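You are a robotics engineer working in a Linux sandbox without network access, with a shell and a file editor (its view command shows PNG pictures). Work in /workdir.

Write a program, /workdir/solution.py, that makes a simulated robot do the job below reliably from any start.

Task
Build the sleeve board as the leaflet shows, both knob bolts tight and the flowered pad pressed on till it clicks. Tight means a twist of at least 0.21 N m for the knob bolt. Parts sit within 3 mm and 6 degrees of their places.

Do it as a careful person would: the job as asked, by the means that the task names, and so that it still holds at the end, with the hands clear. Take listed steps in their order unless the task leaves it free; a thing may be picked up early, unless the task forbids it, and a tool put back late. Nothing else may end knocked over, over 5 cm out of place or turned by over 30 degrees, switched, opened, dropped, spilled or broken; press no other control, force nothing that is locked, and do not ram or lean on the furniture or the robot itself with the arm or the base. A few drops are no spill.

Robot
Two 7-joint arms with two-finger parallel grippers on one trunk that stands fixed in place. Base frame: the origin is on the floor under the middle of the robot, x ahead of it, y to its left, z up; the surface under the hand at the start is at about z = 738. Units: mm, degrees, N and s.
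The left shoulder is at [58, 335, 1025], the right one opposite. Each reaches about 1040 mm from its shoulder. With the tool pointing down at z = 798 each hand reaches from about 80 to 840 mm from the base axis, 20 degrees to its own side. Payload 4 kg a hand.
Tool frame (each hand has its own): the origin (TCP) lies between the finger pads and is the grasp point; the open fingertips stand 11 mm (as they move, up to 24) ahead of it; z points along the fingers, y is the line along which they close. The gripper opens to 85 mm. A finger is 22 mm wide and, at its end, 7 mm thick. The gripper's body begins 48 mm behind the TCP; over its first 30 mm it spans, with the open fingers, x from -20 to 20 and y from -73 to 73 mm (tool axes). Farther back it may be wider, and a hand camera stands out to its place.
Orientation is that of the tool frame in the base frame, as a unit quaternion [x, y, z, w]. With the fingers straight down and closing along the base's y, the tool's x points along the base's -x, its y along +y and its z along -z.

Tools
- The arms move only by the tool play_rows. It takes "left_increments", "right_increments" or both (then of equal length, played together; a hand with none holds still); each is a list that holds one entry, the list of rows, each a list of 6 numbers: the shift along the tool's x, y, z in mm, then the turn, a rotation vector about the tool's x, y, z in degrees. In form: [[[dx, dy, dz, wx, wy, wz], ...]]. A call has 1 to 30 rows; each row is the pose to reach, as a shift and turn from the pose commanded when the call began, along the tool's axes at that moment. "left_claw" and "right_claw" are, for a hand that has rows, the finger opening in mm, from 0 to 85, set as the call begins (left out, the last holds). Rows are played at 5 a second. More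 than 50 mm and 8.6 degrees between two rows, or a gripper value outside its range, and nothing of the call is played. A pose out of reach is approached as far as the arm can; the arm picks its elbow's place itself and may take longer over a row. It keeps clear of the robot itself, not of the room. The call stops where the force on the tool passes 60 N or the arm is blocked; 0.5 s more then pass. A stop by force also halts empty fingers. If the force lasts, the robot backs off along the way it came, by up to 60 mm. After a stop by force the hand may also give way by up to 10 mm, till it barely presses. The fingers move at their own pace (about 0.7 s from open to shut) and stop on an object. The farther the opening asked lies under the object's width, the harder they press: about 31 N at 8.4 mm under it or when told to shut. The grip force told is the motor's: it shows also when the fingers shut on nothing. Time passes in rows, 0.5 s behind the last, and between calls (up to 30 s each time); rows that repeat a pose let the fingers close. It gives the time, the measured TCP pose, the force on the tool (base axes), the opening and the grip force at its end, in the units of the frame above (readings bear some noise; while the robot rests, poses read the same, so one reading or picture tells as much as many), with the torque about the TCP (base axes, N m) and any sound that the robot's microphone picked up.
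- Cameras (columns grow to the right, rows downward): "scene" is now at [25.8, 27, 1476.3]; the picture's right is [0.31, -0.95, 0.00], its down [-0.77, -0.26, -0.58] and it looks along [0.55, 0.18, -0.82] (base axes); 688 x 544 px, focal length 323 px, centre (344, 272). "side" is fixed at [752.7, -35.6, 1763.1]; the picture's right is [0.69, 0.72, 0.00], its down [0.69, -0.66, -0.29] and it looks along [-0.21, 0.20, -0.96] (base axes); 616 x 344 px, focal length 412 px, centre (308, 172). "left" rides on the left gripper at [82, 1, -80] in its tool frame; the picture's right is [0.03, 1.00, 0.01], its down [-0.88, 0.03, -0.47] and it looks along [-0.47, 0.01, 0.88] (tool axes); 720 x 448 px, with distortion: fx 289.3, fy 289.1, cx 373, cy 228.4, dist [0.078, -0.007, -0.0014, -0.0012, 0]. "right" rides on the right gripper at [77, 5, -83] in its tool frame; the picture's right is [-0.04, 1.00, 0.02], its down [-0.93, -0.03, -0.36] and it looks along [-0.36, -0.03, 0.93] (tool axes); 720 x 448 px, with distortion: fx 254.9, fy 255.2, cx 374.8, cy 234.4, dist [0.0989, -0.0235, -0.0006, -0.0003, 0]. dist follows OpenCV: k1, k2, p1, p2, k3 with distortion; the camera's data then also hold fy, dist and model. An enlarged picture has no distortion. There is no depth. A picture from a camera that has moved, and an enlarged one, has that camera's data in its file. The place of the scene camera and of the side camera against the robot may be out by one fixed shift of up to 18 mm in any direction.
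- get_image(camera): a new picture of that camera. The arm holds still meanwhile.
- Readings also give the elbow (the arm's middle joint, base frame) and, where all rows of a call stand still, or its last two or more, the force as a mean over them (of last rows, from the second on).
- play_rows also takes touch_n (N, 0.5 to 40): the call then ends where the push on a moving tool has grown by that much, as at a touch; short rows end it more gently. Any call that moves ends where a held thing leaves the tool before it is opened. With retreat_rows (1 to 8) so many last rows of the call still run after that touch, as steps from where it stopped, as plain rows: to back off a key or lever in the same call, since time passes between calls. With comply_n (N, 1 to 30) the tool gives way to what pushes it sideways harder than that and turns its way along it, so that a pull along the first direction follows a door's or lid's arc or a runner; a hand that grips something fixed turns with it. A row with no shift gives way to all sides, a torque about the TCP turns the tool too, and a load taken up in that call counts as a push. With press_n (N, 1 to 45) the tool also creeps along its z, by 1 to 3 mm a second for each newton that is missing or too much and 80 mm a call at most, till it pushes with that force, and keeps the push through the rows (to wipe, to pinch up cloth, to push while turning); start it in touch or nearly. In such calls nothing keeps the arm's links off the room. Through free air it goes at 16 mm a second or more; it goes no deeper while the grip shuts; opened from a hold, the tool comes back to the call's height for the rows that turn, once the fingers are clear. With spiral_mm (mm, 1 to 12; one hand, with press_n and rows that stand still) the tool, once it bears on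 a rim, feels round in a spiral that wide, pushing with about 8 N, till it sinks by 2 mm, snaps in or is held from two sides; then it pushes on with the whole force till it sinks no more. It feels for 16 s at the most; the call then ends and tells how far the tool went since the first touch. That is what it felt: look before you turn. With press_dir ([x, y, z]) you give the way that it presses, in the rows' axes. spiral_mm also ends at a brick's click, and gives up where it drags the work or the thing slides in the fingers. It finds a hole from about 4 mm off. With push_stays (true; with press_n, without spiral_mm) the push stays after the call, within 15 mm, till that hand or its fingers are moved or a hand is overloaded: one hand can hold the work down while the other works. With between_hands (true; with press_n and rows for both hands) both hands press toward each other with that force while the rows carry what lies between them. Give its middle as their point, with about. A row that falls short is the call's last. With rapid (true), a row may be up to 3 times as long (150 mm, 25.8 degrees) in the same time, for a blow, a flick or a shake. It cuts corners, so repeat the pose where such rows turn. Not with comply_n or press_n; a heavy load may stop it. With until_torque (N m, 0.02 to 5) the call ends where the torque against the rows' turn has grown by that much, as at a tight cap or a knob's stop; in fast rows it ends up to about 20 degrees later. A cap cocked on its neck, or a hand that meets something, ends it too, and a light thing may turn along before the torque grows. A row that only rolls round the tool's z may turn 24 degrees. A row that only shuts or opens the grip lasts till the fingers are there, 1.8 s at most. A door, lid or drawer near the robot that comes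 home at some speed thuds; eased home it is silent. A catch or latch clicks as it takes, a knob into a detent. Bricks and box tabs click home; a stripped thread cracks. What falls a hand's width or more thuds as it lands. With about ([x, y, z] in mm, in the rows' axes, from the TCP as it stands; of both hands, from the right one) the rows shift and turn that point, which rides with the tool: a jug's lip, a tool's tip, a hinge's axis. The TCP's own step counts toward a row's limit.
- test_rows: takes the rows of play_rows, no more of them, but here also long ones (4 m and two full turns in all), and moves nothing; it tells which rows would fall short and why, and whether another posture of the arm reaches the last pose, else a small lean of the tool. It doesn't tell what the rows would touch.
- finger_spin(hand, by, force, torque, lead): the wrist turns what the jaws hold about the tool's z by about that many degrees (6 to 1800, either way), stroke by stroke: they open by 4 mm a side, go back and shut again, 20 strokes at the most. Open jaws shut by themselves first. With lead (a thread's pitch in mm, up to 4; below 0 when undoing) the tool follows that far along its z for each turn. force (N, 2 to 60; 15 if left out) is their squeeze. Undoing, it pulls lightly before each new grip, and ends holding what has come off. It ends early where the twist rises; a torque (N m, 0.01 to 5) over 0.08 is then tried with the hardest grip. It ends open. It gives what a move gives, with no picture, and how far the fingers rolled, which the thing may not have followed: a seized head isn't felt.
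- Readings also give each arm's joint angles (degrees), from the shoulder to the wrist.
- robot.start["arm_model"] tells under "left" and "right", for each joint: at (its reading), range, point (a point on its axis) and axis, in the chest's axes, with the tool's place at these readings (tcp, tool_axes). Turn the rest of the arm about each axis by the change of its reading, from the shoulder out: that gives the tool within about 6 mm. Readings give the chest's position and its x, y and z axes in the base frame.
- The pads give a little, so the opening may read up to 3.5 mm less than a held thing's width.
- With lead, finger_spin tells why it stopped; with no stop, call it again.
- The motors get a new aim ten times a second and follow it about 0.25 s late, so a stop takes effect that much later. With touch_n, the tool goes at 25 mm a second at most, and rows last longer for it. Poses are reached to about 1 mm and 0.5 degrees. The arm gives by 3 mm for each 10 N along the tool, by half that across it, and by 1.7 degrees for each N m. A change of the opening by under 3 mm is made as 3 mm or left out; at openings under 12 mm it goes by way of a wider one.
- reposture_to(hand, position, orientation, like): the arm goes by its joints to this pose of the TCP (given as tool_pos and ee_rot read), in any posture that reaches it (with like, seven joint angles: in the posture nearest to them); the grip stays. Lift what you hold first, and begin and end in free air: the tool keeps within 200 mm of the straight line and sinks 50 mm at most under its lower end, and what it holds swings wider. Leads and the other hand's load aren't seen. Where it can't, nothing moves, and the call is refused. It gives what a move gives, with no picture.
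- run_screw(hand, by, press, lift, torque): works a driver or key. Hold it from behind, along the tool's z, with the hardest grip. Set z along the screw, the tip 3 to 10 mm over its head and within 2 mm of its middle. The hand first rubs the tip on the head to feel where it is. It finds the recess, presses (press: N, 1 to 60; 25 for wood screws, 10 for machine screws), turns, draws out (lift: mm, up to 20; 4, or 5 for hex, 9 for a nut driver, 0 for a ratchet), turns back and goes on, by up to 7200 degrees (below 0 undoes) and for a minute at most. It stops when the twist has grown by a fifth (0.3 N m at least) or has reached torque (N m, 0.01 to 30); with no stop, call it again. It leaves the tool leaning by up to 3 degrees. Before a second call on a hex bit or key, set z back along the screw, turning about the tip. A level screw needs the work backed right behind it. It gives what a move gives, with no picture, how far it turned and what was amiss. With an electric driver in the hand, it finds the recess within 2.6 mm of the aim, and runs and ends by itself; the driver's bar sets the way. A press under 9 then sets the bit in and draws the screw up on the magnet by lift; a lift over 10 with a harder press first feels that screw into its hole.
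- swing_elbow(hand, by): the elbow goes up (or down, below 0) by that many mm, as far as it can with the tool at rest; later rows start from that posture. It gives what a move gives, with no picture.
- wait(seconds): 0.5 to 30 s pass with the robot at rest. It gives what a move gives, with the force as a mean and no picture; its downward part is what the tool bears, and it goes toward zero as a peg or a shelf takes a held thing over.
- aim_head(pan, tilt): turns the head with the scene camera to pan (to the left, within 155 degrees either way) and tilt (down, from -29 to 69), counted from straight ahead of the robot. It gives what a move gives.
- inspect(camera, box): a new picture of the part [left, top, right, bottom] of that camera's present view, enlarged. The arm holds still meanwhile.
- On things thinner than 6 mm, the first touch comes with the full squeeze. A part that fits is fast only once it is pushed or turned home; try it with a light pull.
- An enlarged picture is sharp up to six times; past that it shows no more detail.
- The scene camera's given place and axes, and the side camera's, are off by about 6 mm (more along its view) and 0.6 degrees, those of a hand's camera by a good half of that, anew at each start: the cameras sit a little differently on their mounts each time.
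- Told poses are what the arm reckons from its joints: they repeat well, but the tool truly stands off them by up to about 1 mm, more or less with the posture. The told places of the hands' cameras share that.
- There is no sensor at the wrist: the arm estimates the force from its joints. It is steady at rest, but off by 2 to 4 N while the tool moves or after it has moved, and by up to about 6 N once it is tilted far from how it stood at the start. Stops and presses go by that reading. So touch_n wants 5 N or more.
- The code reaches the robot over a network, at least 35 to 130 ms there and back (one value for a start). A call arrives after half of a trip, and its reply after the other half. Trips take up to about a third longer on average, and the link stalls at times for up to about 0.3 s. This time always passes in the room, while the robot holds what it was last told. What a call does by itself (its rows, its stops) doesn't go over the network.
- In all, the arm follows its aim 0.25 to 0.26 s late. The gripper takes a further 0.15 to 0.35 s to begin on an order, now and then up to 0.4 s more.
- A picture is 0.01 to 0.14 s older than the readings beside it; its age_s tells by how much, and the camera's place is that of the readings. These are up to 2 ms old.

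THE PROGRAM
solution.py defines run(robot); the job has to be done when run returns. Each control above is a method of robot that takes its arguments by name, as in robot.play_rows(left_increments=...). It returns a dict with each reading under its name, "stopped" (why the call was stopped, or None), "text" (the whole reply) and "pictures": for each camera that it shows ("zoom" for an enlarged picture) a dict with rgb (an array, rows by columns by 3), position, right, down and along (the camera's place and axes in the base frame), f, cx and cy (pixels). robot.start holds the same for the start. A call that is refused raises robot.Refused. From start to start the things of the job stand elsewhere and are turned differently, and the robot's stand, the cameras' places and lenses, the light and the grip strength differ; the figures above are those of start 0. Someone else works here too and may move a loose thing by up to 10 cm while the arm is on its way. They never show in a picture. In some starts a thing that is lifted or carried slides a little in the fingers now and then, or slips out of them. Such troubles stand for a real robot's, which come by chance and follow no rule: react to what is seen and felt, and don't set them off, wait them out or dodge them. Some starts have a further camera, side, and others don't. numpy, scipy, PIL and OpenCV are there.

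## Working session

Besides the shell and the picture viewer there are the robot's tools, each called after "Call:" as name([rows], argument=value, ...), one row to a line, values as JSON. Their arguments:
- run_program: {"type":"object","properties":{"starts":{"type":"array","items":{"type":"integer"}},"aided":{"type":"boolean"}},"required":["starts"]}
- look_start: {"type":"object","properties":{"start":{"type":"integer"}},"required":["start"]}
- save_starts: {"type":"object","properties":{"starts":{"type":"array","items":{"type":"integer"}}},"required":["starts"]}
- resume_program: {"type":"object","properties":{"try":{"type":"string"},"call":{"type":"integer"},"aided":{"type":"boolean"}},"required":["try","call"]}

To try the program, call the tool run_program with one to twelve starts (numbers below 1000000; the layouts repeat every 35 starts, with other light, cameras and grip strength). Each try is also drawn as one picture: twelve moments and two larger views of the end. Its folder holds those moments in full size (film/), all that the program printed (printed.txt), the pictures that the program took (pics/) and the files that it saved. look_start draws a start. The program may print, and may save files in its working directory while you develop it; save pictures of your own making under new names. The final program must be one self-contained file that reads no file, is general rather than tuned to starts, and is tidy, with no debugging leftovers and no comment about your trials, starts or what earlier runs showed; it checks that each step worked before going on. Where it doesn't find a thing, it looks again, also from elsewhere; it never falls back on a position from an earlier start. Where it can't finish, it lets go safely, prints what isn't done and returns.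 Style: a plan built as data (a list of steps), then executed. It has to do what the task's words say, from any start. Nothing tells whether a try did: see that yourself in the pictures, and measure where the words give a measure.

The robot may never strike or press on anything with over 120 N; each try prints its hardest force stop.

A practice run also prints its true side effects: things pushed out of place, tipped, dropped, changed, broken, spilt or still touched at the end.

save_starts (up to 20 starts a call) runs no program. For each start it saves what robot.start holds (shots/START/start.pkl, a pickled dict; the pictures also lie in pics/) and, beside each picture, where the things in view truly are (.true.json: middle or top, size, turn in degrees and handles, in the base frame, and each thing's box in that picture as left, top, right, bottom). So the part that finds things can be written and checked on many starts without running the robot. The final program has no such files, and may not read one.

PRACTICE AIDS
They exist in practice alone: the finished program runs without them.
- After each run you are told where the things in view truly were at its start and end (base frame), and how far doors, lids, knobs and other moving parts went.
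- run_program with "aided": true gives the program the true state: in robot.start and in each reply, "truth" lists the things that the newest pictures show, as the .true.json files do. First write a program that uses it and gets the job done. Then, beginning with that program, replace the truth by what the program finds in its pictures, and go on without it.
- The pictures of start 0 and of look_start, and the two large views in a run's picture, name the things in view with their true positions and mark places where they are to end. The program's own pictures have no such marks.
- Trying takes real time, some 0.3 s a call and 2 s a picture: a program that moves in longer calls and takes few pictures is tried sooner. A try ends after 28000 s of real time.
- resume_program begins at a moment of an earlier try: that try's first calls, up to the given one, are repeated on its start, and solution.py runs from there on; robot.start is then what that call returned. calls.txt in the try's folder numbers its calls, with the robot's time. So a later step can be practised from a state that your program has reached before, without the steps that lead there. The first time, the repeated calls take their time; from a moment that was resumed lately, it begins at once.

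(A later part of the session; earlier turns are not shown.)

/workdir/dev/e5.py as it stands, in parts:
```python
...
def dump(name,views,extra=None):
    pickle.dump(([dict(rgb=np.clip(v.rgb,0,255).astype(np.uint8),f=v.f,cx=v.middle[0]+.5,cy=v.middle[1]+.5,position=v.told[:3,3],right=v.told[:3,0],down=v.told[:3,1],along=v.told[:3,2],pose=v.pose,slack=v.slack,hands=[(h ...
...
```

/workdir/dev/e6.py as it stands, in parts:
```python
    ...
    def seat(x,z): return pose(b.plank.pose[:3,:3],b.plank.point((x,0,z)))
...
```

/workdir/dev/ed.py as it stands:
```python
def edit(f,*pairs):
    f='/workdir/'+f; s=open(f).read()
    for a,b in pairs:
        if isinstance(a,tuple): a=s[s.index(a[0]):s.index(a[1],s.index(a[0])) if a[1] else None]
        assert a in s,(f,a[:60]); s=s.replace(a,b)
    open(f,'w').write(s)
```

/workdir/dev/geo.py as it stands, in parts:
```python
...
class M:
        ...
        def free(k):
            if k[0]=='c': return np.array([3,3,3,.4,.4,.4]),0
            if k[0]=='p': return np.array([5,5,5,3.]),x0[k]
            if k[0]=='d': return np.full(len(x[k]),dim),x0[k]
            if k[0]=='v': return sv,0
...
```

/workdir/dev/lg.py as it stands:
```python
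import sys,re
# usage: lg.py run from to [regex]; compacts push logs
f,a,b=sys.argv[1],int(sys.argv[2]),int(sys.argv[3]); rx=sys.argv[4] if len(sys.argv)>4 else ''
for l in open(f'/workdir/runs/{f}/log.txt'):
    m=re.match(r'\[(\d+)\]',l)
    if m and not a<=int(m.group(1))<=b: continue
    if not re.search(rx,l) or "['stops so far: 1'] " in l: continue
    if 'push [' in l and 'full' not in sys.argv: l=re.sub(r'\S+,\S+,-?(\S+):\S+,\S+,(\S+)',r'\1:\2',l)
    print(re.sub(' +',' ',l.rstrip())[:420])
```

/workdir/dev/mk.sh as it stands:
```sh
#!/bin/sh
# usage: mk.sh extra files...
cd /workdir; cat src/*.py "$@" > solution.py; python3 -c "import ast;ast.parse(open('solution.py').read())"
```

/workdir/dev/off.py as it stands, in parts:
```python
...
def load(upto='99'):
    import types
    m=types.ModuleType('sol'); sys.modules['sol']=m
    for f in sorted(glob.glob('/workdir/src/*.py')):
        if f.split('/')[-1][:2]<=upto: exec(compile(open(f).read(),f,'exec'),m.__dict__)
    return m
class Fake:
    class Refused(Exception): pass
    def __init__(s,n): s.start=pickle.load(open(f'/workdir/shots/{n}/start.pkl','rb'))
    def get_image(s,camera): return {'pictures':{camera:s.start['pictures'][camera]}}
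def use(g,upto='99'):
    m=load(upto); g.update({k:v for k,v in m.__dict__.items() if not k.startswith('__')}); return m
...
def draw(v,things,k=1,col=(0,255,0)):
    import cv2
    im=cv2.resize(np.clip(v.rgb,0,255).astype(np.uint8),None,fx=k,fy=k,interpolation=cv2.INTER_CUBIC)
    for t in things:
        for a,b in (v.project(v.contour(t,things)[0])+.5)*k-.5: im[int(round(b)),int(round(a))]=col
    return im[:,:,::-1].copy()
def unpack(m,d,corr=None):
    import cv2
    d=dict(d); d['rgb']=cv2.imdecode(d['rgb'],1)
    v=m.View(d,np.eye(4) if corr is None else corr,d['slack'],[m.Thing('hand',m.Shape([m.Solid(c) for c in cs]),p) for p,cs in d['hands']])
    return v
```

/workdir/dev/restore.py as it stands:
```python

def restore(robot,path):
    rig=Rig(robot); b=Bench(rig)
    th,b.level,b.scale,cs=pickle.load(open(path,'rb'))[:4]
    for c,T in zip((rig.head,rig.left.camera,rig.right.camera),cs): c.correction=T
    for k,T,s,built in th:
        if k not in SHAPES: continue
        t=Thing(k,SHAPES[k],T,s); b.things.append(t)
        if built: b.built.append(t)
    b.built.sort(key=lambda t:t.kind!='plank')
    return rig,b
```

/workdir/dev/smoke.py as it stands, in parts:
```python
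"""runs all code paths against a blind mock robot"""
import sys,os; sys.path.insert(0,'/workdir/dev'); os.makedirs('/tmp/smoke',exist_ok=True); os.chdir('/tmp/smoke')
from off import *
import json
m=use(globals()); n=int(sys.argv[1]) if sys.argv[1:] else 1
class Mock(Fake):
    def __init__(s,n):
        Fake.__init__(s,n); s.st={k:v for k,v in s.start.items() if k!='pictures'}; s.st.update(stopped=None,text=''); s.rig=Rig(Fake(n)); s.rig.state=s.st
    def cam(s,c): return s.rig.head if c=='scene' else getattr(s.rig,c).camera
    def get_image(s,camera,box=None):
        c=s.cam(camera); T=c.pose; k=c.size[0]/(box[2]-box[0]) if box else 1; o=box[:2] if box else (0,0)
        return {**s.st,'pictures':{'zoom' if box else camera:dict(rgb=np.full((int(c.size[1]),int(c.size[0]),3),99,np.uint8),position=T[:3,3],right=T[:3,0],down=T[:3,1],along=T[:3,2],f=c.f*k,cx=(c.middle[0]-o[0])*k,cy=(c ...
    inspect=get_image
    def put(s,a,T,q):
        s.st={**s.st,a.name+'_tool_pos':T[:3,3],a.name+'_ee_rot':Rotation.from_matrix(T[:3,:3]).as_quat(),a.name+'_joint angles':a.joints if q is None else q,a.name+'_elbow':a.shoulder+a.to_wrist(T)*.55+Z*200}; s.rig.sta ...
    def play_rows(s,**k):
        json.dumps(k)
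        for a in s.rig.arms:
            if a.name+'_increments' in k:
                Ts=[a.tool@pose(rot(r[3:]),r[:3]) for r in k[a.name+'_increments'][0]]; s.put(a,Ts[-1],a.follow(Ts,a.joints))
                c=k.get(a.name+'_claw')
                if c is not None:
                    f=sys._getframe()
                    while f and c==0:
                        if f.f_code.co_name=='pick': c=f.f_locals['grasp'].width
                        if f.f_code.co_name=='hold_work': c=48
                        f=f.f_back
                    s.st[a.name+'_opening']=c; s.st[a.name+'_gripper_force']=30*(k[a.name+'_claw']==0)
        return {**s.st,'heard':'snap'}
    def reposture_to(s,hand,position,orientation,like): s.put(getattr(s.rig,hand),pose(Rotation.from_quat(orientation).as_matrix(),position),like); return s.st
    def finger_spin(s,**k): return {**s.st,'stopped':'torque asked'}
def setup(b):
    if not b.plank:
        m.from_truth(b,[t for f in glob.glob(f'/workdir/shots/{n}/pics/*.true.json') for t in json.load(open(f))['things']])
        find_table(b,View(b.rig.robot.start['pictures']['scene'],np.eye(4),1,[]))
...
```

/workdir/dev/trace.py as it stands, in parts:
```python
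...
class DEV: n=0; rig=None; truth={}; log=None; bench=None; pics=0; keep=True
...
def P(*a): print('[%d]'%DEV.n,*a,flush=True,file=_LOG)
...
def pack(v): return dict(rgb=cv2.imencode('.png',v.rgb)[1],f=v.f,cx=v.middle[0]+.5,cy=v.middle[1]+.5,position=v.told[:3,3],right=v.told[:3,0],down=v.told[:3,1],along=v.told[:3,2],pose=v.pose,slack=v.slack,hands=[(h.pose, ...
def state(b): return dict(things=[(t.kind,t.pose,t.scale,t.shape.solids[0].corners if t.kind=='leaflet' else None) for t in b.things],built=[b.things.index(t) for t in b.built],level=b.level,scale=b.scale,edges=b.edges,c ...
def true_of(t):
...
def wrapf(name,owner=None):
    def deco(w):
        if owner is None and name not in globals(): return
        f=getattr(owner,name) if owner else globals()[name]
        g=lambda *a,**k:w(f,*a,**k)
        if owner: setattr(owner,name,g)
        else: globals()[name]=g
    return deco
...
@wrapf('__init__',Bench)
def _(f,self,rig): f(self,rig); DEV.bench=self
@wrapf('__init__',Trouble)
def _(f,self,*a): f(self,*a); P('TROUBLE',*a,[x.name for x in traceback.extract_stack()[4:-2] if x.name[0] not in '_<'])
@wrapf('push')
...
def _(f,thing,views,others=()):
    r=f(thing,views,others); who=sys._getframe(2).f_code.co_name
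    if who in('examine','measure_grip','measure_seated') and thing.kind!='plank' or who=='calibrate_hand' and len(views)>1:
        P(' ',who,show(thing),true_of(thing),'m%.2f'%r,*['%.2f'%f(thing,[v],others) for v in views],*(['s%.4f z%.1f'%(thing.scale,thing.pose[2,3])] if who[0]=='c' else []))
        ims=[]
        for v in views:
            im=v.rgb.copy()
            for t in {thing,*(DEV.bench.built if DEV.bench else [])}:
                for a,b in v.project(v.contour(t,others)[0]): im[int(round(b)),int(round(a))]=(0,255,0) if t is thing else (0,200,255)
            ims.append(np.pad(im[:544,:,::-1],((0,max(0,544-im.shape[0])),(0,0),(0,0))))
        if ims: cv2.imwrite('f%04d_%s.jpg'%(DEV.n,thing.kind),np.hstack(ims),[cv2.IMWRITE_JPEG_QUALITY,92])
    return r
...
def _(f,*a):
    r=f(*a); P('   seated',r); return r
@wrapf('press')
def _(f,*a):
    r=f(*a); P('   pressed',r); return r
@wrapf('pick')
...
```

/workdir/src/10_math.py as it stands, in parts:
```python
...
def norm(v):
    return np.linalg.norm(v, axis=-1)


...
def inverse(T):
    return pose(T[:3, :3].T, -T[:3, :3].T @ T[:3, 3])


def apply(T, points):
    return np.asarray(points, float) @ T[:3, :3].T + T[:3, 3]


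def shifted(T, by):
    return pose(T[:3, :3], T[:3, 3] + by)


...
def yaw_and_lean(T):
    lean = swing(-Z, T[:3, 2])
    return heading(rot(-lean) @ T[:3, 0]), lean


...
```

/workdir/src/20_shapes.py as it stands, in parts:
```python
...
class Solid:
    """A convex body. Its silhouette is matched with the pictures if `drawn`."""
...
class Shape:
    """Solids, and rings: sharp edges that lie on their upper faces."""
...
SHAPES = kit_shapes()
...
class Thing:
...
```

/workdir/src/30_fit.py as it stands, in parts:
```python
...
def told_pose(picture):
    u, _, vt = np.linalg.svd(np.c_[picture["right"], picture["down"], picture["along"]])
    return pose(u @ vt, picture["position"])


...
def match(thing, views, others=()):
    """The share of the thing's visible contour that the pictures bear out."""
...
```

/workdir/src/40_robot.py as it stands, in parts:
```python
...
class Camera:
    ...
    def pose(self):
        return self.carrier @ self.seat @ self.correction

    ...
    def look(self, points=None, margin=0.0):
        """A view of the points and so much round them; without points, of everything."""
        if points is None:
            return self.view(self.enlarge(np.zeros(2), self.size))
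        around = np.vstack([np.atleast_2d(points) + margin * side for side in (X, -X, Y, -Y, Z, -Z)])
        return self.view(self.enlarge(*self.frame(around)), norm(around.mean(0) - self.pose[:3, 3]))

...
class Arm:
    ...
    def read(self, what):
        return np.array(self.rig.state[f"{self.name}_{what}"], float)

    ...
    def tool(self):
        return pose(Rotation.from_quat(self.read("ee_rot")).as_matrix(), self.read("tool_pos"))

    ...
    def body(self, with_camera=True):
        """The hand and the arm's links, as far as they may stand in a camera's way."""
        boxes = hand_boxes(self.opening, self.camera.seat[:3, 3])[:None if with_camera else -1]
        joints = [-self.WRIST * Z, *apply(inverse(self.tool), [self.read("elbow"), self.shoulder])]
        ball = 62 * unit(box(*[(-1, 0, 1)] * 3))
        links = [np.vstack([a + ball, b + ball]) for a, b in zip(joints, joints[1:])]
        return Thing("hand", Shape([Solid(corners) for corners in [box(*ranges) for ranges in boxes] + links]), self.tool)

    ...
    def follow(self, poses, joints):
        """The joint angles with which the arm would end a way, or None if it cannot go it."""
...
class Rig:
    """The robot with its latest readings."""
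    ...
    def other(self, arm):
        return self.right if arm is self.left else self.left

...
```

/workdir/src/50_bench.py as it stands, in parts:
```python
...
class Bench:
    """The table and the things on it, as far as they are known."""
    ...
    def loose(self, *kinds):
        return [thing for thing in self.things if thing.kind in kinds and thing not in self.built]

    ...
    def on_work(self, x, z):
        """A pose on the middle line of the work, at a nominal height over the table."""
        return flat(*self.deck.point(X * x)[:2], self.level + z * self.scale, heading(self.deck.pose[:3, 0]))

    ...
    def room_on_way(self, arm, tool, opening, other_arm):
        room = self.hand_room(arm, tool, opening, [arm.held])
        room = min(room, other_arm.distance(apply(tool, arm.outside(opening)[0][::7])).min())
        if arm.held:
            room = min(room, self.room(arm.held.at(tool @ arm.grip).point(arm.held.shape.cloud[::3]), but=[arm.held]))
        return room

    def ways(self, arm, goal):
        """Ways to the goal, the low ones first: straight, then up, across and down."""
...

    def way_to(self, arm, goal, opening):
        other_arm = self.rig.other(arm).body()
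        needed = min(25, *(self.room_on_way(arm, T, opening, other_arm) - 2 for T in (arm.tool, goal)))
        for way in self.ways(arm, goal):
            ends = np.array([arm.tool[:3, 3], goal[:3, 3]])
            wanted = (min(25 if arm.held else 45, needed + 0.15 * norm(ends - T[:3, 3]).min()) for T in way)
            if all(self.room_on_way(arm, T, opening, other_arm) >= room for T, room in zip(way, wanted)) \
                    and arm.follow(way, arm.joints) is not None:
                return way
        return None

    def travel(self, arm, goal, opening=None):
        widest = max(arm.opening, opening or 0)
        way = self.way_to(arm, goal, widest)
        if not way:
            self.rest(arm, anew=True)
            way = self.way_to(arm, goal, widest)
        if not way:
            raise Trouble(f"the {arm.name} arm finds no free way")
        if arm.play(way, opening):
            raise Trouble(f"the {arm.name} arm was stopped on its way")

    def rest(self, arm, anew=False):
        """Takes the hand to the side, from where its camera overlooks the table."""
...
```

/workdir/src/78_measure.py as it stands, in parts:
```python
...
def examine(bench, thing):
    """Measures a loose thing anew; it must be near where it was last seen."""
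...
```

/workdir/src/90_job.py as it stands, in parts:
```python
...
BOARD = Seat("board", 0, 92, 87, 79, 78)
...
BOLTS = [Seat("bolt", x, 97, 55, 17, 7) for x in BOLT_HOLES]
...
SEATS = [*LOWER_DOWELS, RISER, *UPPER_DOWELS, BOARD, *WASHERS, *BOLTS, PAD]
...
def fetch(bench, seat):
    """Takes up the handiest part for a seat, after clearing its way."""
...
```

Call:
run_program(starts=[105,106])

```text
start 105: the program ran to its end; ended at 1304 s after 897 calls; force stops 0; side effects: none; picture: runs/023_start105/film.png
truly, at the start (base frame, mm): base plank middle [566.0, 159.0, 746.0], turned -67.0 degrees; riser block middle [447.0, 490.0, 767.0], turned -141.0 degrees; tapered board middle [600.0, 473.0, 749.0], turned 112.0 degrees; dowel middle [743.0, -50.0, 757.0], turned -92.0 degrees; dowel middle [364.0, 172.0, 757.0], turned -148.0 degrees; dowel middle [617.0, 87.0, 775.0], turned 103.0 degrees; dowel middle [595.0, -228.0, 757.0], turned -29.0 degrees; washer middle [634.0, -88.0, 781.0], turned 88.0 degrees; washer middle [653.0, -154.0, 781.0], turned -77.0 degrees; flowered pad middle [412.0, 210.0, 746.0], turned 108.0 degrees; knob bolt middle [432.0, 11.0, 747.0], turned -177.0 degrees; knob bolt middle [487.0, -98.0, 747.0], turned 92.0 degrees; hardware stand middle [643.0, -121.0, 761.0], turned -74.0 degrees; leaflet middle [876.0, 276.0, 877.0], turned -79.0 degrees
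truly, at the end (base frame, mm): base plank middle [564.0, 158.0, 746.0], turned -68.0 degrees; riser block middle [533.0, 235.0, 785.0], turned -67.0 degrees; tapered board middle [564.0, 159.0, 827.0], turned -68.0 degrees; dowel middle [519.0, 268.0, 808.0], turned -86.0 degrees; dowel middle [520.0, 269.0, 761.0], turned 103.0 degrees; dowel middle [555.0, 181.0, 808.0], turned 89.0 degrees; washer middle [507.0, 296.0, 832.0], turned 92.0 degrees; washer middle [531.0, 241.0, 832.0], turned 22.0 degrees; flowered pad middle [412.0, 210.0, 746.0], turned 108.0 degrees; knob bolt middle [432.0, 11.0, 747.0], turned -177.0 degrees; knob bolt middle [508.0, -97.0, 747.0], turned 14.0 degrees
lay the second washer on its hole: the fingers missed the washer
lay the second washer on its hole: the fingers missed the washer
put the first knob bolt in: the right arm finds no free way
put the first knob bolt in: the right arm finds no free way
put the first knob bolt in: the right arm finds no free way
put the first knob bolt in: the right arm finds no free way
put the first knob bolt in: the right arm finds no free way
put the first knob bolt in: the right arm finds no free way
put the first knob bolt in: the right arm finds no free way
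Not done: put the first knob bolt in; put the second knob bolt in; tighten both knob bolts; press the pad on till it clicks

start 106: the program ran to its end; ended at 468 s after 372 calls; force stops 0; side effects: sleeve top is still touched; picture: runs/023_start106/film.png
truly, at the start (base frame, mm): base plank middle [537.0, 208.0, 749.0], turned -94.0 degrees; riser block middle [642.0, 491.0, 769.0], turned 43.0 degrees; tapered board middle [647.0, 184.0, 752.0], turned -94.0 degrees; dowel middle [523.0, 156.0, 777.0], turned 63.0 degrees; dowel middle [688.0, -108.0, 759.0], turned -151.0 degrees; dowel middle [590.0, 32.0, 759.0], turned -94.0 degrees; dowel middle [597.0, -29.0, 759.0], turned -74.0 degrees; washer middle [437.0, -137.0, 782.0], turned 75.0 degrees; washer middle [409.0, -198.0, 782.0], turned -134.0 degrees; flowered pad middle [411.0, 480.0, 749.0], turned -107.0 degrees; knob bolt middle [415.0, -19.0, 750.0], turned 180.0 degrees; knob bolt middle [337.0, 42.0, 749.0], turned 179.0 degrees; hardware stand middle [423.0, -168.0, 763.0], turned -114.0 degrees
truly, at the end (base frame, mm): base plank middle [537.0, 208.0, 749.0], turned -94.0 degrees; riser block middle [543.0, 288.0, 787.0], turned -94.0 degrees; tapered board middle [279.0, 562.0, 1062.0], turned 123.0 degrees; dowel middle [546.0, 323.0, 763.0], turned 67.0 degrees; dowel middle [539.0, 232.0, 809.0], turned -151.0 degrees; dowel middle [546.0, 324.0, 809.0], turned -93.0 degrees; dowel middle [539.0, 232.0, 763.0], turned -73.0 degrees; washer middle [437.0, -137.0, 782.0], turned 75.0 degrees; washer middle [409.0, -198.0, 782.0], turned -134.0 degrees; flowered pad middle [411.0, 480.0, 749.0], turned -107.0 degrees; knob bolt middle [415.0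, -19.0, 750.0], turned 180.0 degrees; knob bolt middle [337.0, 42.0, 749.0], turned 179.0 degrees
set the board on the dowels: reposture_to was refused: it found no way there; nothing moved
set the board on the dowels: the left arm finds no free way
set the board on the dowels: the left arm finds no free way
set the board on the dowels: the left arm finds no free way
set the board on the dowels: the left arm finds no free way
set the board on the dowels: the left arm finds no free way
set the board on the dowels: the left arm finds no free way
take the hands clear: the left arm finds no free way
take the hands clear: the left arm finds no free way
take the hands clear: the left arm finds no free way
take the hands clear: the left arm finds no free way
take the hands clear: the left arm finds no free way
take the hands clear: the left arm finds no free way
take the hands clear: the left arm finds no free way
Not done: set the board on the dowels; lay the first washer on its hole; lay the second washer on its hole; put the first knob bolt in; put the second knob bolt in; tighten both knob bolts; press the pad on till it clicks; take the hands clear
```

```bash
cd /workdir && python3 dev/lg.py 023_start105 0 740 | grep -v "rod 0\|stock" | cut -c1-170 | awk 'NR<32 || NR>62' | head -120; python3 dev/lg.py 023_start106 0 999 | grep -A12 "STEP 7" | head -14 | cut -c1-200
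```

```text
[3] STEP 0 measure the table and the cameras cpu 0
[36] calibrate_hand plank[565.4 158.9 746.5] y-67.2 t0.0 m0.98 0.89 1.00 1.00 0.99 1.00 1.00 0.99 0.96 s0.9896 z737.6
[46] calibrate_hand plank[564.4 159. 746.5] y-67.3 t0.0 m1.00 0.99 1.00 1.00 1.00 s0.9898 z737.6
[48] STEP 1 find the parts cpu 20
[68] STEP 2 press the first dowel into the plank cpu 46
[78] picked dowel left cost 0.0 lean 0 open 11.5 of 11.9 F 43.0
[82] measure_grip dowel[519.8 269.8 798.3] y-0.0 t1.2 m0.85 0.89 0.83
[82] grip change [ 0.05 -0.54 -1. ] [ 0.08 -1.1 0.02] plank [-0.21 -0.1 0. ] open 11.5
[85] measure_grip dowel[520. 268.4 782.8] y-0.0 t0.5 m0.82 0.86 0.79
[85] grip change [ 0.41 -0.1 0.22] [ 0.05 0.7 -0.02] plank [0.08 0. 0. ] open 11.5
[100] push [ 9.41 18. ] [-0.8 -1.7 -1.2] 1.3:-1 2.9:0 3.8:3 3.8:5 3.8:9 4.0:13 8.2:8 8.6:12 9.6:13 9.6:4
[105] seated True
[127] push [15.33 50. 9.33] [-0.4 -1.5 1.1] 1.6:1 2.8:1 2.9:3 2.9:7 3.0:10 3.1:12 3.1:15 5.6:16 7.2:16 9.3:15 9.8:19 9.8:21 9.9:24 9.9:28 10.0:32 10.0:34 10.0:37 9.7:10
[128] pressed -0.6681484088863954
[128] STEP 3 press the second dowel into the plank cpu 48
[139] picked dowel left cost 0.0 lean 0 open 12.0 of 11.9 F 42.4
[143] measure_grip dowel[555.2 182.9 796.9] y-0.0 t1.2 m0.89 0.94 0.85
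[143] grip change [-0.15 -0.24 -0.29] [ 0.06 -1.14 0.05] plank [-0.2 -0.41 0. ] open 12.0
[146] measure_grip dowel[555.4 181.7 782.5] y0.3 t1.3 m0.88 0.82 0.97
[146] grip change [ 0.38 -0.17 0.3 ] [-1.1 1.19 0.03] plank [-0.01 0.06 0. ] open 12.0
[162] push [ 9.83 18. ] [ 0.2 -0.5 1.2] 1.6:2 3.4:0 4.4:2 4.4:6 4.4:9 4.8:11 6.4:11 7.5:13 7.5:16 7.5:19 8.6:21 8.6:7
[167] seated True
[194] push [17.63 50. 11.63] [-0.8 -0.6 0.9] 1.1:2 3.2:2 3.3:4 3.3:8 3.4:11 3.4:14 3.5:17 3.6:20 5.3:19 5.5:22 5.6:25 5.8:28 7.9:28 9.6:29 11.4:29 12.2:31 12.3:34 12.3:37
[195] pressed -0.7681484088864181
[195] STEP 4 set the riser on the dowels cpu 50
[206] picked riser left cost 0.1 lean 0 open 43.1 of 43.1 F 42.2
[211] measure_grip riser[533.4 236. 833.1] y-67.5 t0.2 m0.93 0.99 0.94 0.89
[211] grip change [ 0.78 -0.15 -0.64] [-0.08 -0. 0.08] plank [0.11 0.03 0. ] open 43.1
[215] measure_grip riser[533.7 234.5 818.3] y-66.9 t0.1 m0.90 0.97 0.88 0.87
[215] grip change [-0.33 -0.06 -0.21] [-0.13 0.12 -0.05] plank [ 0.12 -0.08 0. ] open 43.1
[240] push [27.63 16. ] [-1.2 0. -3.3] 1.3:-3 3.6:-3 4.4:-3 6.4:-3 7.1:-1 9.6:-1 11.3:0 13.3:-0 15.7:-2 16.8:-2 18.5:-2 20.2:-3 21.5:-2 23.5:-2 24.3:-3 27.9:-3 27.8:-3
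[421] push [ 8.25 45. 2.25] [-0.5 -1.2 0. ] 0.7:-1 2.4:2 2.5:4 2.5:8 2.5:10 2.5:14 2.5:17 2.6:21 2.5:8
[422] pressed -0.348432769724468
[422] STEP 8 lay the first washer on its hole cpu 62
[433] picked washer left cost 0.7 lean 0 open 22.7 of 23.8 F 42.9
[437] measure_grip washer[505.1 295.4 856.7] y0.1 t0.2 m1.00 1.00 0.99
[437] grip change [0.08 0.33 0.23] [-0.12 0.21 0.12] plank [1.71 0.09 0. ] open 22.7
[440] measure_grip washer[507.1 295.7 841.8] y-0.1 t0.3 m0.97 0.98 0.96
[440] grip change [-0.18 0.02 -0.11] [ 0.06 -0.22 0.13] plank [0.97 0.47 0. ] open 22.7
[446] push [3.21 5. ] [-0.4 1.1 2.3] 1.5:1 2.8:2 2.8:2
[451] seated True
[451] STEP 9 lay the second washer on its hole cpu 65
[460] TROUBLE the fingers missed the washer ['run', 'execute', 'g', 'bring', 'fetch', 'pick']
[460] RECOVER
[489] seated True
[489] STEP 9 lay the second washer on its hole cpu 80
[498] TROUBLE the fingers missed the washer ['run', 'execute', 'g', 'bring', 'fetch', 'pick']
[498] RECOVER
[526] seated True
[526] STEP 9 lay the second washer on its hole cpu 95
[537] picked washer right cost 1.2 lean 15 open 22.1 of 23.8 F 42.6
[546] measure_grip washer[529.6 241.7 855.7] y89.5 t0.4 m0.93 0.00 1.00 0.94
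[546] grip change [ 1.09 -0.01 -0.08] [-0.72 -0.01 0.45] plank [-0.14 -0.24 0. ] open 22.1
[549] measure_grip washer[528. 240.8 840.7] y89.2 t3.2 m0.79 0.25 0.85
[549] measure_grip washer[528. 240.8 840.7] y89.5 t3.2 m0.79 0.25 0.85
[549] measure_grip washer[528. 240.7 840.7] y89.3 t3.3 m0.79 0.25 0.86
[549] grip change [-1.62 -0.36 1.39] [ 0.19 -3.04 0.44] plank [-0.46 0.2 0. ] open 22.1
[560] push [3.49 5. ] [-3.1 1. -2.9] 0.9:-3 3.2:-2 2.8:-2
[565] seated True
[565] STEP 10 put the first knob bolt in cpu 101
[581] picked bolt right cost 0.2 lean 40 open 29.7 of 28.7 F 42.7
[583] TROUBLE the right arm finds no free way ['run', 'execute', 'g', 'bring', 'travel']
[583] RECOVER
[615] seated True
[618] seated True
[618] STEP 10 put the first knob bolt in cpu 116
[631] picked bolt right cost 0.3 lean 40 open 29.1 of 28.7 F 43.3
[634] TROUBLE the right arm finds no free way ['run', 'execute', 'g', 'bring', 'travel']
[634] RECOVER
[666] seated True
[669] seated True
[669] STEP 10 put the first knob bolt in cpu 132
[681] picked bolt right cost 0.4 lean 40 open 29.1 of 28.7 F 42.8
[684] TROUBLE the right arm finds no free way ['run', 'execute', 'g', 'bring', 'travel']
[684] RECOVER
[716] seated True
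[719] seated True
[719] STEP 10 put the first knob bolt in cpu 147
[730] picked bolt right cost 0.2 lean 40 open 29.7 of 28.7 F 42.8
[733] TROUBLE the right arm finds no free way ['run', 'execute', 'g', 'bring', 'travel']
[733] RECOVER
[358] STEP 7 set the board on the dowels cpu 63
[367] picked board left cost 0.4 lean 0 open 59.2 of 58.8 F 31.7
[369] TROUBLE reposture_to was refused: it found no way there; nothing moved ['run', 'execute', 'g', 'press_in', 'bring', 'travel', 'rest', 'reposture', 'call']
[369] RECOVER
[372] TROUBLE the left arm finds no free way ['run', 'execute', 'recover', 'clear_hands', 'set_down', 'travel']
[372] RECOVER
[372] TROUBLE the left arm finds no free way ['run', 'execute', 'recover', 'clear_hands', 'set_down', 'travel']
[372] RECOVER
[372] TROUBLE the left arm finds no free way ['run', 'execute', 'recover', 'clear_hands', 'set_down', 'travel']
[372] RECOVER
[372] TROUBLE the left arm finds no free way ['run', 'execute', 'recover', 'clear_hands', 'set_down', 'travel']
[372] RECOVER
[372] TROUBLE the left arm finds no free way ['run', 'execute', 'recover', 'clear_hands', 'set_down', 'travel']
```

```bash
cd /workdir && python3 - <<'E'
s=open('dev/smoke.py').read()
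i=s.index('class Mock'); j=s.index('def setup')
open('dev/mock.py','w').write('''import sys,os; sys.path.insert(0,'/workdir/dev')
from off import *
import json
m=use(globals())
'''+s[i:j]+'''
exec(open('/workdir/dev/restore.py').read(),m.__dict__)
def bench_at(path):
    """path: state*.pkl, v*.pkl or t*.pkl"""
    path=sorted(glob.glob('/workdir/runs/'+path))[0]; d=pickle.load(open(path,'rb')); vs=[]
    if isinstance(d,tuple): vs=[unpack(m,x,inverse(told_pose(x))@x['pose']) for x in d[0]]; d=d[1]
    sp=os.path.dirname(path)+'/start.pkl'; n=int(path.split('start')[1].split('/')[0].split('_')[0])%35
    r=Mock(sp if os.path.exists(sp) else n); b=Bench(Rig(r))
    if 'rig' in d: r.st={**r.st,**d['rig']}; b.rig.state=r.rig.state=r.st
    m.restore(b,d); return b,vs,d
''')
open('dev/smoke.py','w').write('''"""runs all code paths against a blind mock robot"""
import sys,os; sys.path.insert(0,'/workdir/dev'); os.makedirs('/tmp/smoke',exist_ok=True); os.chdir('/tmp/smoke')
from mock import *
n=int(sys.argv[1]) if sys.argv[1:] else 1
'''+s[j:])
open('dev/restore.py','w').write('''
def restore(b,d):
    b.things=[Thing(k,SHAPES[k] if c is None else Shape([Solid(c,False)]),T,s) for k,T,s,c in d['things']]
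    built=[b.things[i] for i in d['built']]; b.plank=built[0] if built else None; b.seated=dict(zip([SEATS[i] for i in d['seats']] if 'seats' in d else SEATS,built[1:]))
    b.level,b.scale,b.edges=d['level'],d['scale'],d['edges']
    for c,T in zip((b.rig.head,b.rig.left.camera,b.rig.right.camera),d['corr']): c.correction=T
    for a,h in zip(b.rig.arms,d['held']):
        if h: a.held,a.grip,a.taken_at=b.things[h[0]],h[1],h[2]
''')
import sys; sys.path.insert(0,'/workdir/dev'); from ed import edit
edit('dev/off.py',("open(f'/workdir/shots/{n}/start.pkl','rb')","open(n if isinstance(n,str) else f'/workdir/shots/{n}/start.pkl','rb')"))
edit('dev/trace.py',("def state(b): return dict(","def state(b,**k): return dict(**k,rig={k:v for k,v in b.rig.state.items() if k!='pictures'},seats=[SEATS.index(s) for s in b.seated],"),
("a.grip,a.tool,a.opening","a.grip,a.taken_at,a.opening"),
("DEV.bench=self\n","DEV.bench=self; pickle.dump(dict(rig.robot.start),open('start.pkl','wb'))\n@wrapf('travel',Bench)\ndef _(f,b,arm,goal,*a):\n    if not b.way_to(arm,goal,max(arm.opening,*a,0)): P('NOWAY',arm.name); pickle.dump(state(b,goal=goal,arm=arm.name),open('way%04d.pkl'%DEV.n,'wb'))\n    return f(b,arm,goal,*a)\n"),
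("P('TROUBLE',*a,[x.name for x in traceback.extract_stack()[4:-2] if x.name[0] not in '_<'])","P('TROUBLE',*a,'|',*[x.name for x in traceback.extract_stack()[4:-2] if x.name[0] not in '_<' and x.name not in('run','execute','g')],*[round(a.opening,1) for a in DEV.rig.arms]); pickle.dump(state(DEV.bench),open('t%04d.pkl'%DEV.n,'wb'))"),
("""who=sys._getframe(2).f_code.co_name
    if who in""","""who=sys._getframe(2).f_code.co_name
    who=sys._getframe(3).f_code.co_name if who=='borne_out' else who*(who=='calibrate_hand')
    if who in"""),
("P('   pressed',r)","P('   pressed %.1f'%r)"),("r=f(*a); P('   seated',r); return r","r=f(*a); p=a[0].seated[a[1]]; P('   seated',r,apply(inverse(a[0].on_work(a[1].x,a[1].home)),p.pose[:3,3])); return r"))
E
cat > /tmp/a.py <<'E'
import sys; sys.path.insert(0,'/workdir/dev'); from mock import *
def why(b,arm,goal):
    o=b.rig.other(arm).body(); op=arm.opening
    needed=min(25,*(b.room_on_way(arm,T,op,o)-2 for T in (arm.tool,goal))); print('needed',needed,arm.tool[:3,3],yaw_and_lean(arm.tool),goal[:3,3],yaw_and_lean(goal),arm.joints)
    for way in list(b.ways(arm,goal))[:12:2]:
        ends=np.array([arm.tool[:3,3],goal[:3,3]]); w=np.array([min(25 if arm.held else 45,needed+.15*norm(ends-T[:3,3]).min()) for T in way]); r=np.array([b.room_on_way(arm,T,op,o) for T in way])
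        q=arm.joints
        for i,T in enumerate(way):
            q2=arm.follow([T],q)
            if q2 is None: break
            q=q2
        print(len(way),'room %.0f at %d'%((r-w).min(),(r-w).argmin()),'ik',q2 is not None,i,q.round())
if __name__=='__main__':
  for p,seat in(('023_start105/state*_10.pkl',BOLTS[0]),('023_start106/state*_07.pkl',BOARD)):
    b,_,d=bench_at(p); m.examine=lambda *a:0
    for a in b.rig.arms: b.rest(a)
    tr=fetch(b,seat); arm=tr.arm
    why(b,arm,shifted(tr.goal,Z*(seat.mouth-seat.release+22))@inverse(arm.grip))
  print(arm.limits.T)
E
cp /tmp/a.py dev/why.py; python3 /tmp/a.py; ls runs/023_start105/v04[5-9]* runs/023_start105/v05[3-6]*; grep -E "^ *(45[5-9]|460)" runs/023_start105/calls.txt | cut -c1-250
```

```text
needed 18.60593136190954 [ 490.22 -151.13  808.23] (np.float64(93.79322768088112), array([39.91,  2.65, -0.  ])) [493.07 294.95 963.76] (np.float64(-176.20677231911887), array([  2.84, -42.77,   0.  ])) [-25.11  51.17 -34.59 106.42 -24.78  34.11 116.01]
27 room -22 at 20 ik True 26 [ 79.  56.  24.  49.  21.  58. 108.]
30 room -11 at 22 ik True 29 [ 74.  55.  11.  49.  34.  61. 102.]
35 room -3 at 32 ik True 34 [67. 55. -7. 49. 50. 66. 96.]
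57 room -20 at 45 ik False 48 [  96.   64.   79.   74.  -52.   52. -166.]
60 room -6 at 45 ik False 51 [  95.   60.   74.   73.  -45.   50. -170.]
65 room -3 at 62 ik False 52 [  87.   44.   50.   74.  -16.   44. -168.]
needed 20.671221975323345 [648.23 200.86 801.65] (np.float64(86.39839610634561), array([-0.05, -0.1 ,  0.  ])) [538.11 225.05 873.28] (np.float64(85.56354729767966), array([ 0.,  0., -0.])) [ 13.54  52.85   2.65  69.38  -2.52  57.72 -97.  ]
8 room -24 at 3 ik True 7 [ 14.  34.   2.  93.  -2.  53. -96.]
10 room -2 at 1 ik True 9 [ 14.  34.   2.  93.  -2.  53. -96.]
20 room -7 at 8 ik True 19 [ 14.  34.   2.  93.  -2.  53. -97.]
62 room -77 at 13 ik False 15 [  25.   50.   24.   76.  -21.   58. -168.]
65 room -48 at 17 ik False 17 [  23.   45.   22.   71.  -16.   67. -165.]
75 room -8 at 9 ik False 22 [  21.   40.   20.   59.  -13.   83. -169.]
[[-175. -126. -175.    2. -175. -117. -175.]
 [ 175.  126.  175.  145.  175.  117.  175.]]
runs/023_start105/v0451.pkl
runs/023_start105/v0456.pkl
runs/023_start105/v0489.pkl
runs/023_start105/v0494.pkl
runs/023_start105/v0531.pkl
runs/023_start105/v0546.pkl
runs/023_start105/v0549.pkl
runs/023_start105/v0565.pkl
455 587.9 s inspect
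456 588.0 s inspect
457 589.4 s play_rows
458 591.4 s play_rows
459 592.1 s play_rows
460 593.5 s play_rows
```

```bash
cd /workdir && python3 - <<'E'
import sys; sys.path.insert(0,'/workdir/dev'); from ed import edit
edit('src/50_bench.py',
(('    def way_to','    def travel'),'''    def way_to(self, arm, goal, opening):
        """The first way that has ample room away from its ends, else the roomiest that is free."""
        other_arm, ends = self.rig.other(arm).body(), np.array([arm.tool[:3, 3], goal[:3, 3]])
        at_ends = min(25, *(self.room_on_way(arm, T, opening, other_arm) - 2 for T in (arm.tool, goal)))
        best, least_lack = None, np.inf
        for way in self.ways(arm, goal):
            rooms = np.array([self.room_on_way(arm, T, opening, other_arm) for T in way])
            ample = [min(25 if arm.held else 45, at_ends + 0.15 * norm(ends - T[:3, 3]).min()) for T in way]
            lack = (ample - rooms).max()
            if lack < least_lack - 2 and rooms.min() > min(at_ends, 8) and arm.follow(way, arm.joints) is not None:
                best, least_lack = way, lack
            if least_lack < 2:
                break
        return best

'''))
E
cat > /tmp/a.py <<'E'
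import sys; sys.path.insert(0,'/workdir/dev'); from mock import *
ims=[]
for f in('0456','0494'):
    b,vs,d=bench_at(f'023_start105/v{f}.pkl'); t=b.loose('washer')[0]; m.views_of=lambda *a:vs; p=t.centre
    examine(b,t); print(p,t.centre,t.tilt,[match(t,[v],b.things) for v in vs],[v.slack for v in vs],[v.eye-v.told[:3,3] for v in vs])
    ims.append(np.hstack([draw(v,[t,b.loose('stand')[0]])[:440,100:620] for v in vs]))
cv2.imwrite('/tmp/o.png',np.vstack(ims)); print([c[:3,3] for c in d['corr']])
E
python3 /tmp/a.py
```

```text
[ 654.37 -153.7   780.45] [ 652.78 -154.42  781.05] 0.06547794769099632 [0.8051948051948052, 0.9034090909090909, 0.9150943396226415] [0.7, np.float64(0.21395678726645767), np.float64(1.5333417150600381)] [array([-9.46, -2.56,  9.7 ]), array([ 3.52,  0.37, -8.21]), array([ 4.29, -3.76,  2.17])]
[ 646.98 -164.88  780.41] [ 645.57 -164.49  780.83] 0.04657311685828034 [0.8311688311688312, 0.26506024096385544, 0.8757062146892656] [0.7, np.float64(2.63257255345101), np.float64(0.21653786152256219)] [array([-9.66, -2.1 ,  9.4 ]), array([-0.56, -5.53, -6.96]), array([2.62, 2.77, 2.48])]
[array([  1.89,   2.08, -13.53]), array([-2.16, -3.93,  7.44]), array([-3.84,  0.59, -2.55])]
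```

View /tmp/o.png

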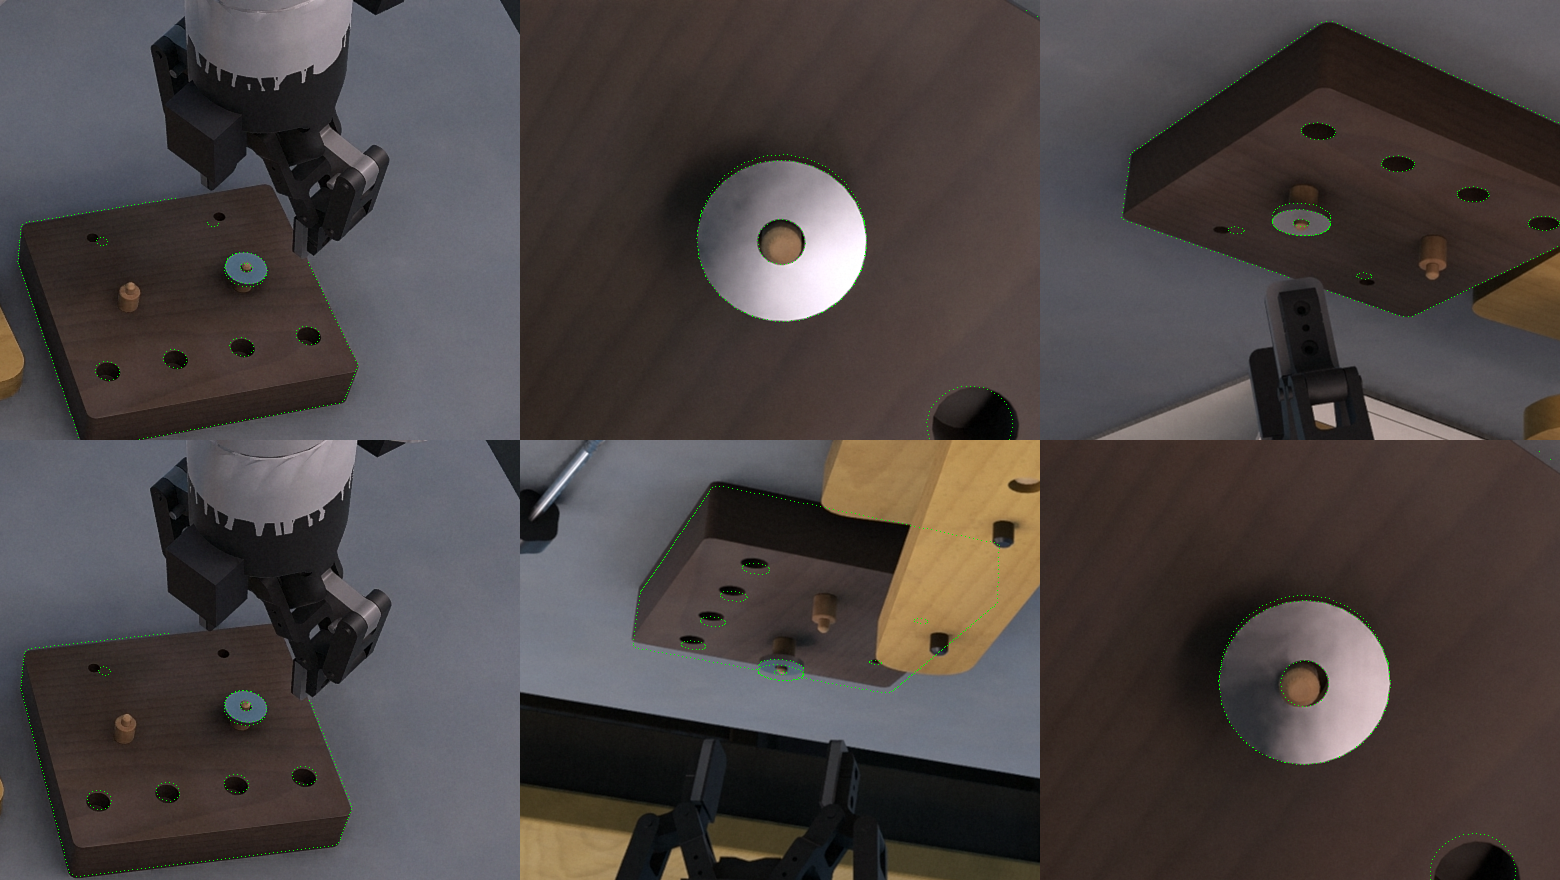

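```bash
cd /workdir && cat > dev/peek.py <<'E'

def run(robot):
    rig=Rig(robot); a=min(rig.arms,key=lambda a:a.tool[2,3])
    print(a.name,a.tool[:3,3].round(1),np.round(yaw_and_lean(a.tool)[0]),yaw_and_lean(a.tool)[1].round(),a.opening,a.read('gripper_force'),a.force,robot.start.get('stopped'))
    p=apply(a.tool,Z*20)
    cv2.imwrite('/tmp/peek.png',np.hstack([c.look(p,45).rgb[:448,:,::-1] for c in (rig.head,a.camera,rig.other(a).camera)])[::1,::1]); cv2.imwrite('peek.png',cv2.imread('/tmp/peek.png'))
E
dev/mk.sh dev/peek.py
```

```text
(no output)
```

Call:
resume_program(try="023_start105", call=460)

```text
start 105: the program ran to its end; ended at 594 s after 6 calls; force stops 0; side effects: hardware stand is still touched; sleeve washer1 is still touched; picture: runs/024_start105/film.png
truly, at the start (base frame, mm): base plank middle [566.0, 159.0, 746.0], turned -67.0 degrees; riser block middle [447.0, 490.0, 767.0], turned -141.0 degrees; tapered board middle [600.0, 473.0, 749.0], turned 112.0 degrees; dowel middle [743.0, -50.0, 757.0], turned -92.0 degrees; dowel middle [364.0, 172.0, 757.0], turned -148.0 degrees; dowel middle [617.0, 87.0, 775.0], turned 103.0 degrees; dowel middle [595.0, -228.0, 757.0], turned -29.0 degrees; washer middle [634.0, -88.0, 781.0], turned 88.0 degrees; washer middle [653.0, -154.0, 781.0], turned -77.0 degrees; flowered pad middle [412.0, 210.0, 746.0], turned 108.0 degrees; knob bolt middle [432.0, 11.0, 747.0], turned -177.0 degrees; knob bolt middle [487.0, -98.0, 747.0], turned 92.0 degrees; hardware stand middle [643.0, -121.0, 761.0], turned -74.0 degrees; leaflet middle [876.0, 276.0, 877.0], turned -79.0 degrees
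truly, at the end (base frame, mm): base plank middle [564.0, 158.0, 746.0], turned -68.0 degrees; riser block middle [533.0, 235.0, 785.0], turned -67.0 degrees; tapered board middle [564.0, 159.0, 827.0], turned -68.0 degrees; dowel middle [519.0, 268.0, 808.0], turned -86.0 degrees; dowel middle [520.0, 269.0, 761.0], turned 103.0 degrees; dowel middle [555.0, 181.0, 808.0], turned 89.0 degrees; washer middle [507.0, 296.0, 832.0], turned 92.0 degrees; washer middle [651.0, -160.0, 781.0], turned -79.0 degrees; flowered pad middle [412.0, 210.0, 746.0], turned 108.0 degrees; knob bolt middle [432.0, 11.0, 747.0], turned -177.0 degrees; knob bolt middle [487.0, -98.0, 747.0], turned 92.0 degrees; hardware stand middle [642.0, -126.0, 761.0], turned -75.0 degrees
left [ 654.  -152.2  807.5] -45.0 [-11. -11.   0.] 0.0 32.6 [1.6 3.4 4.5] None
```

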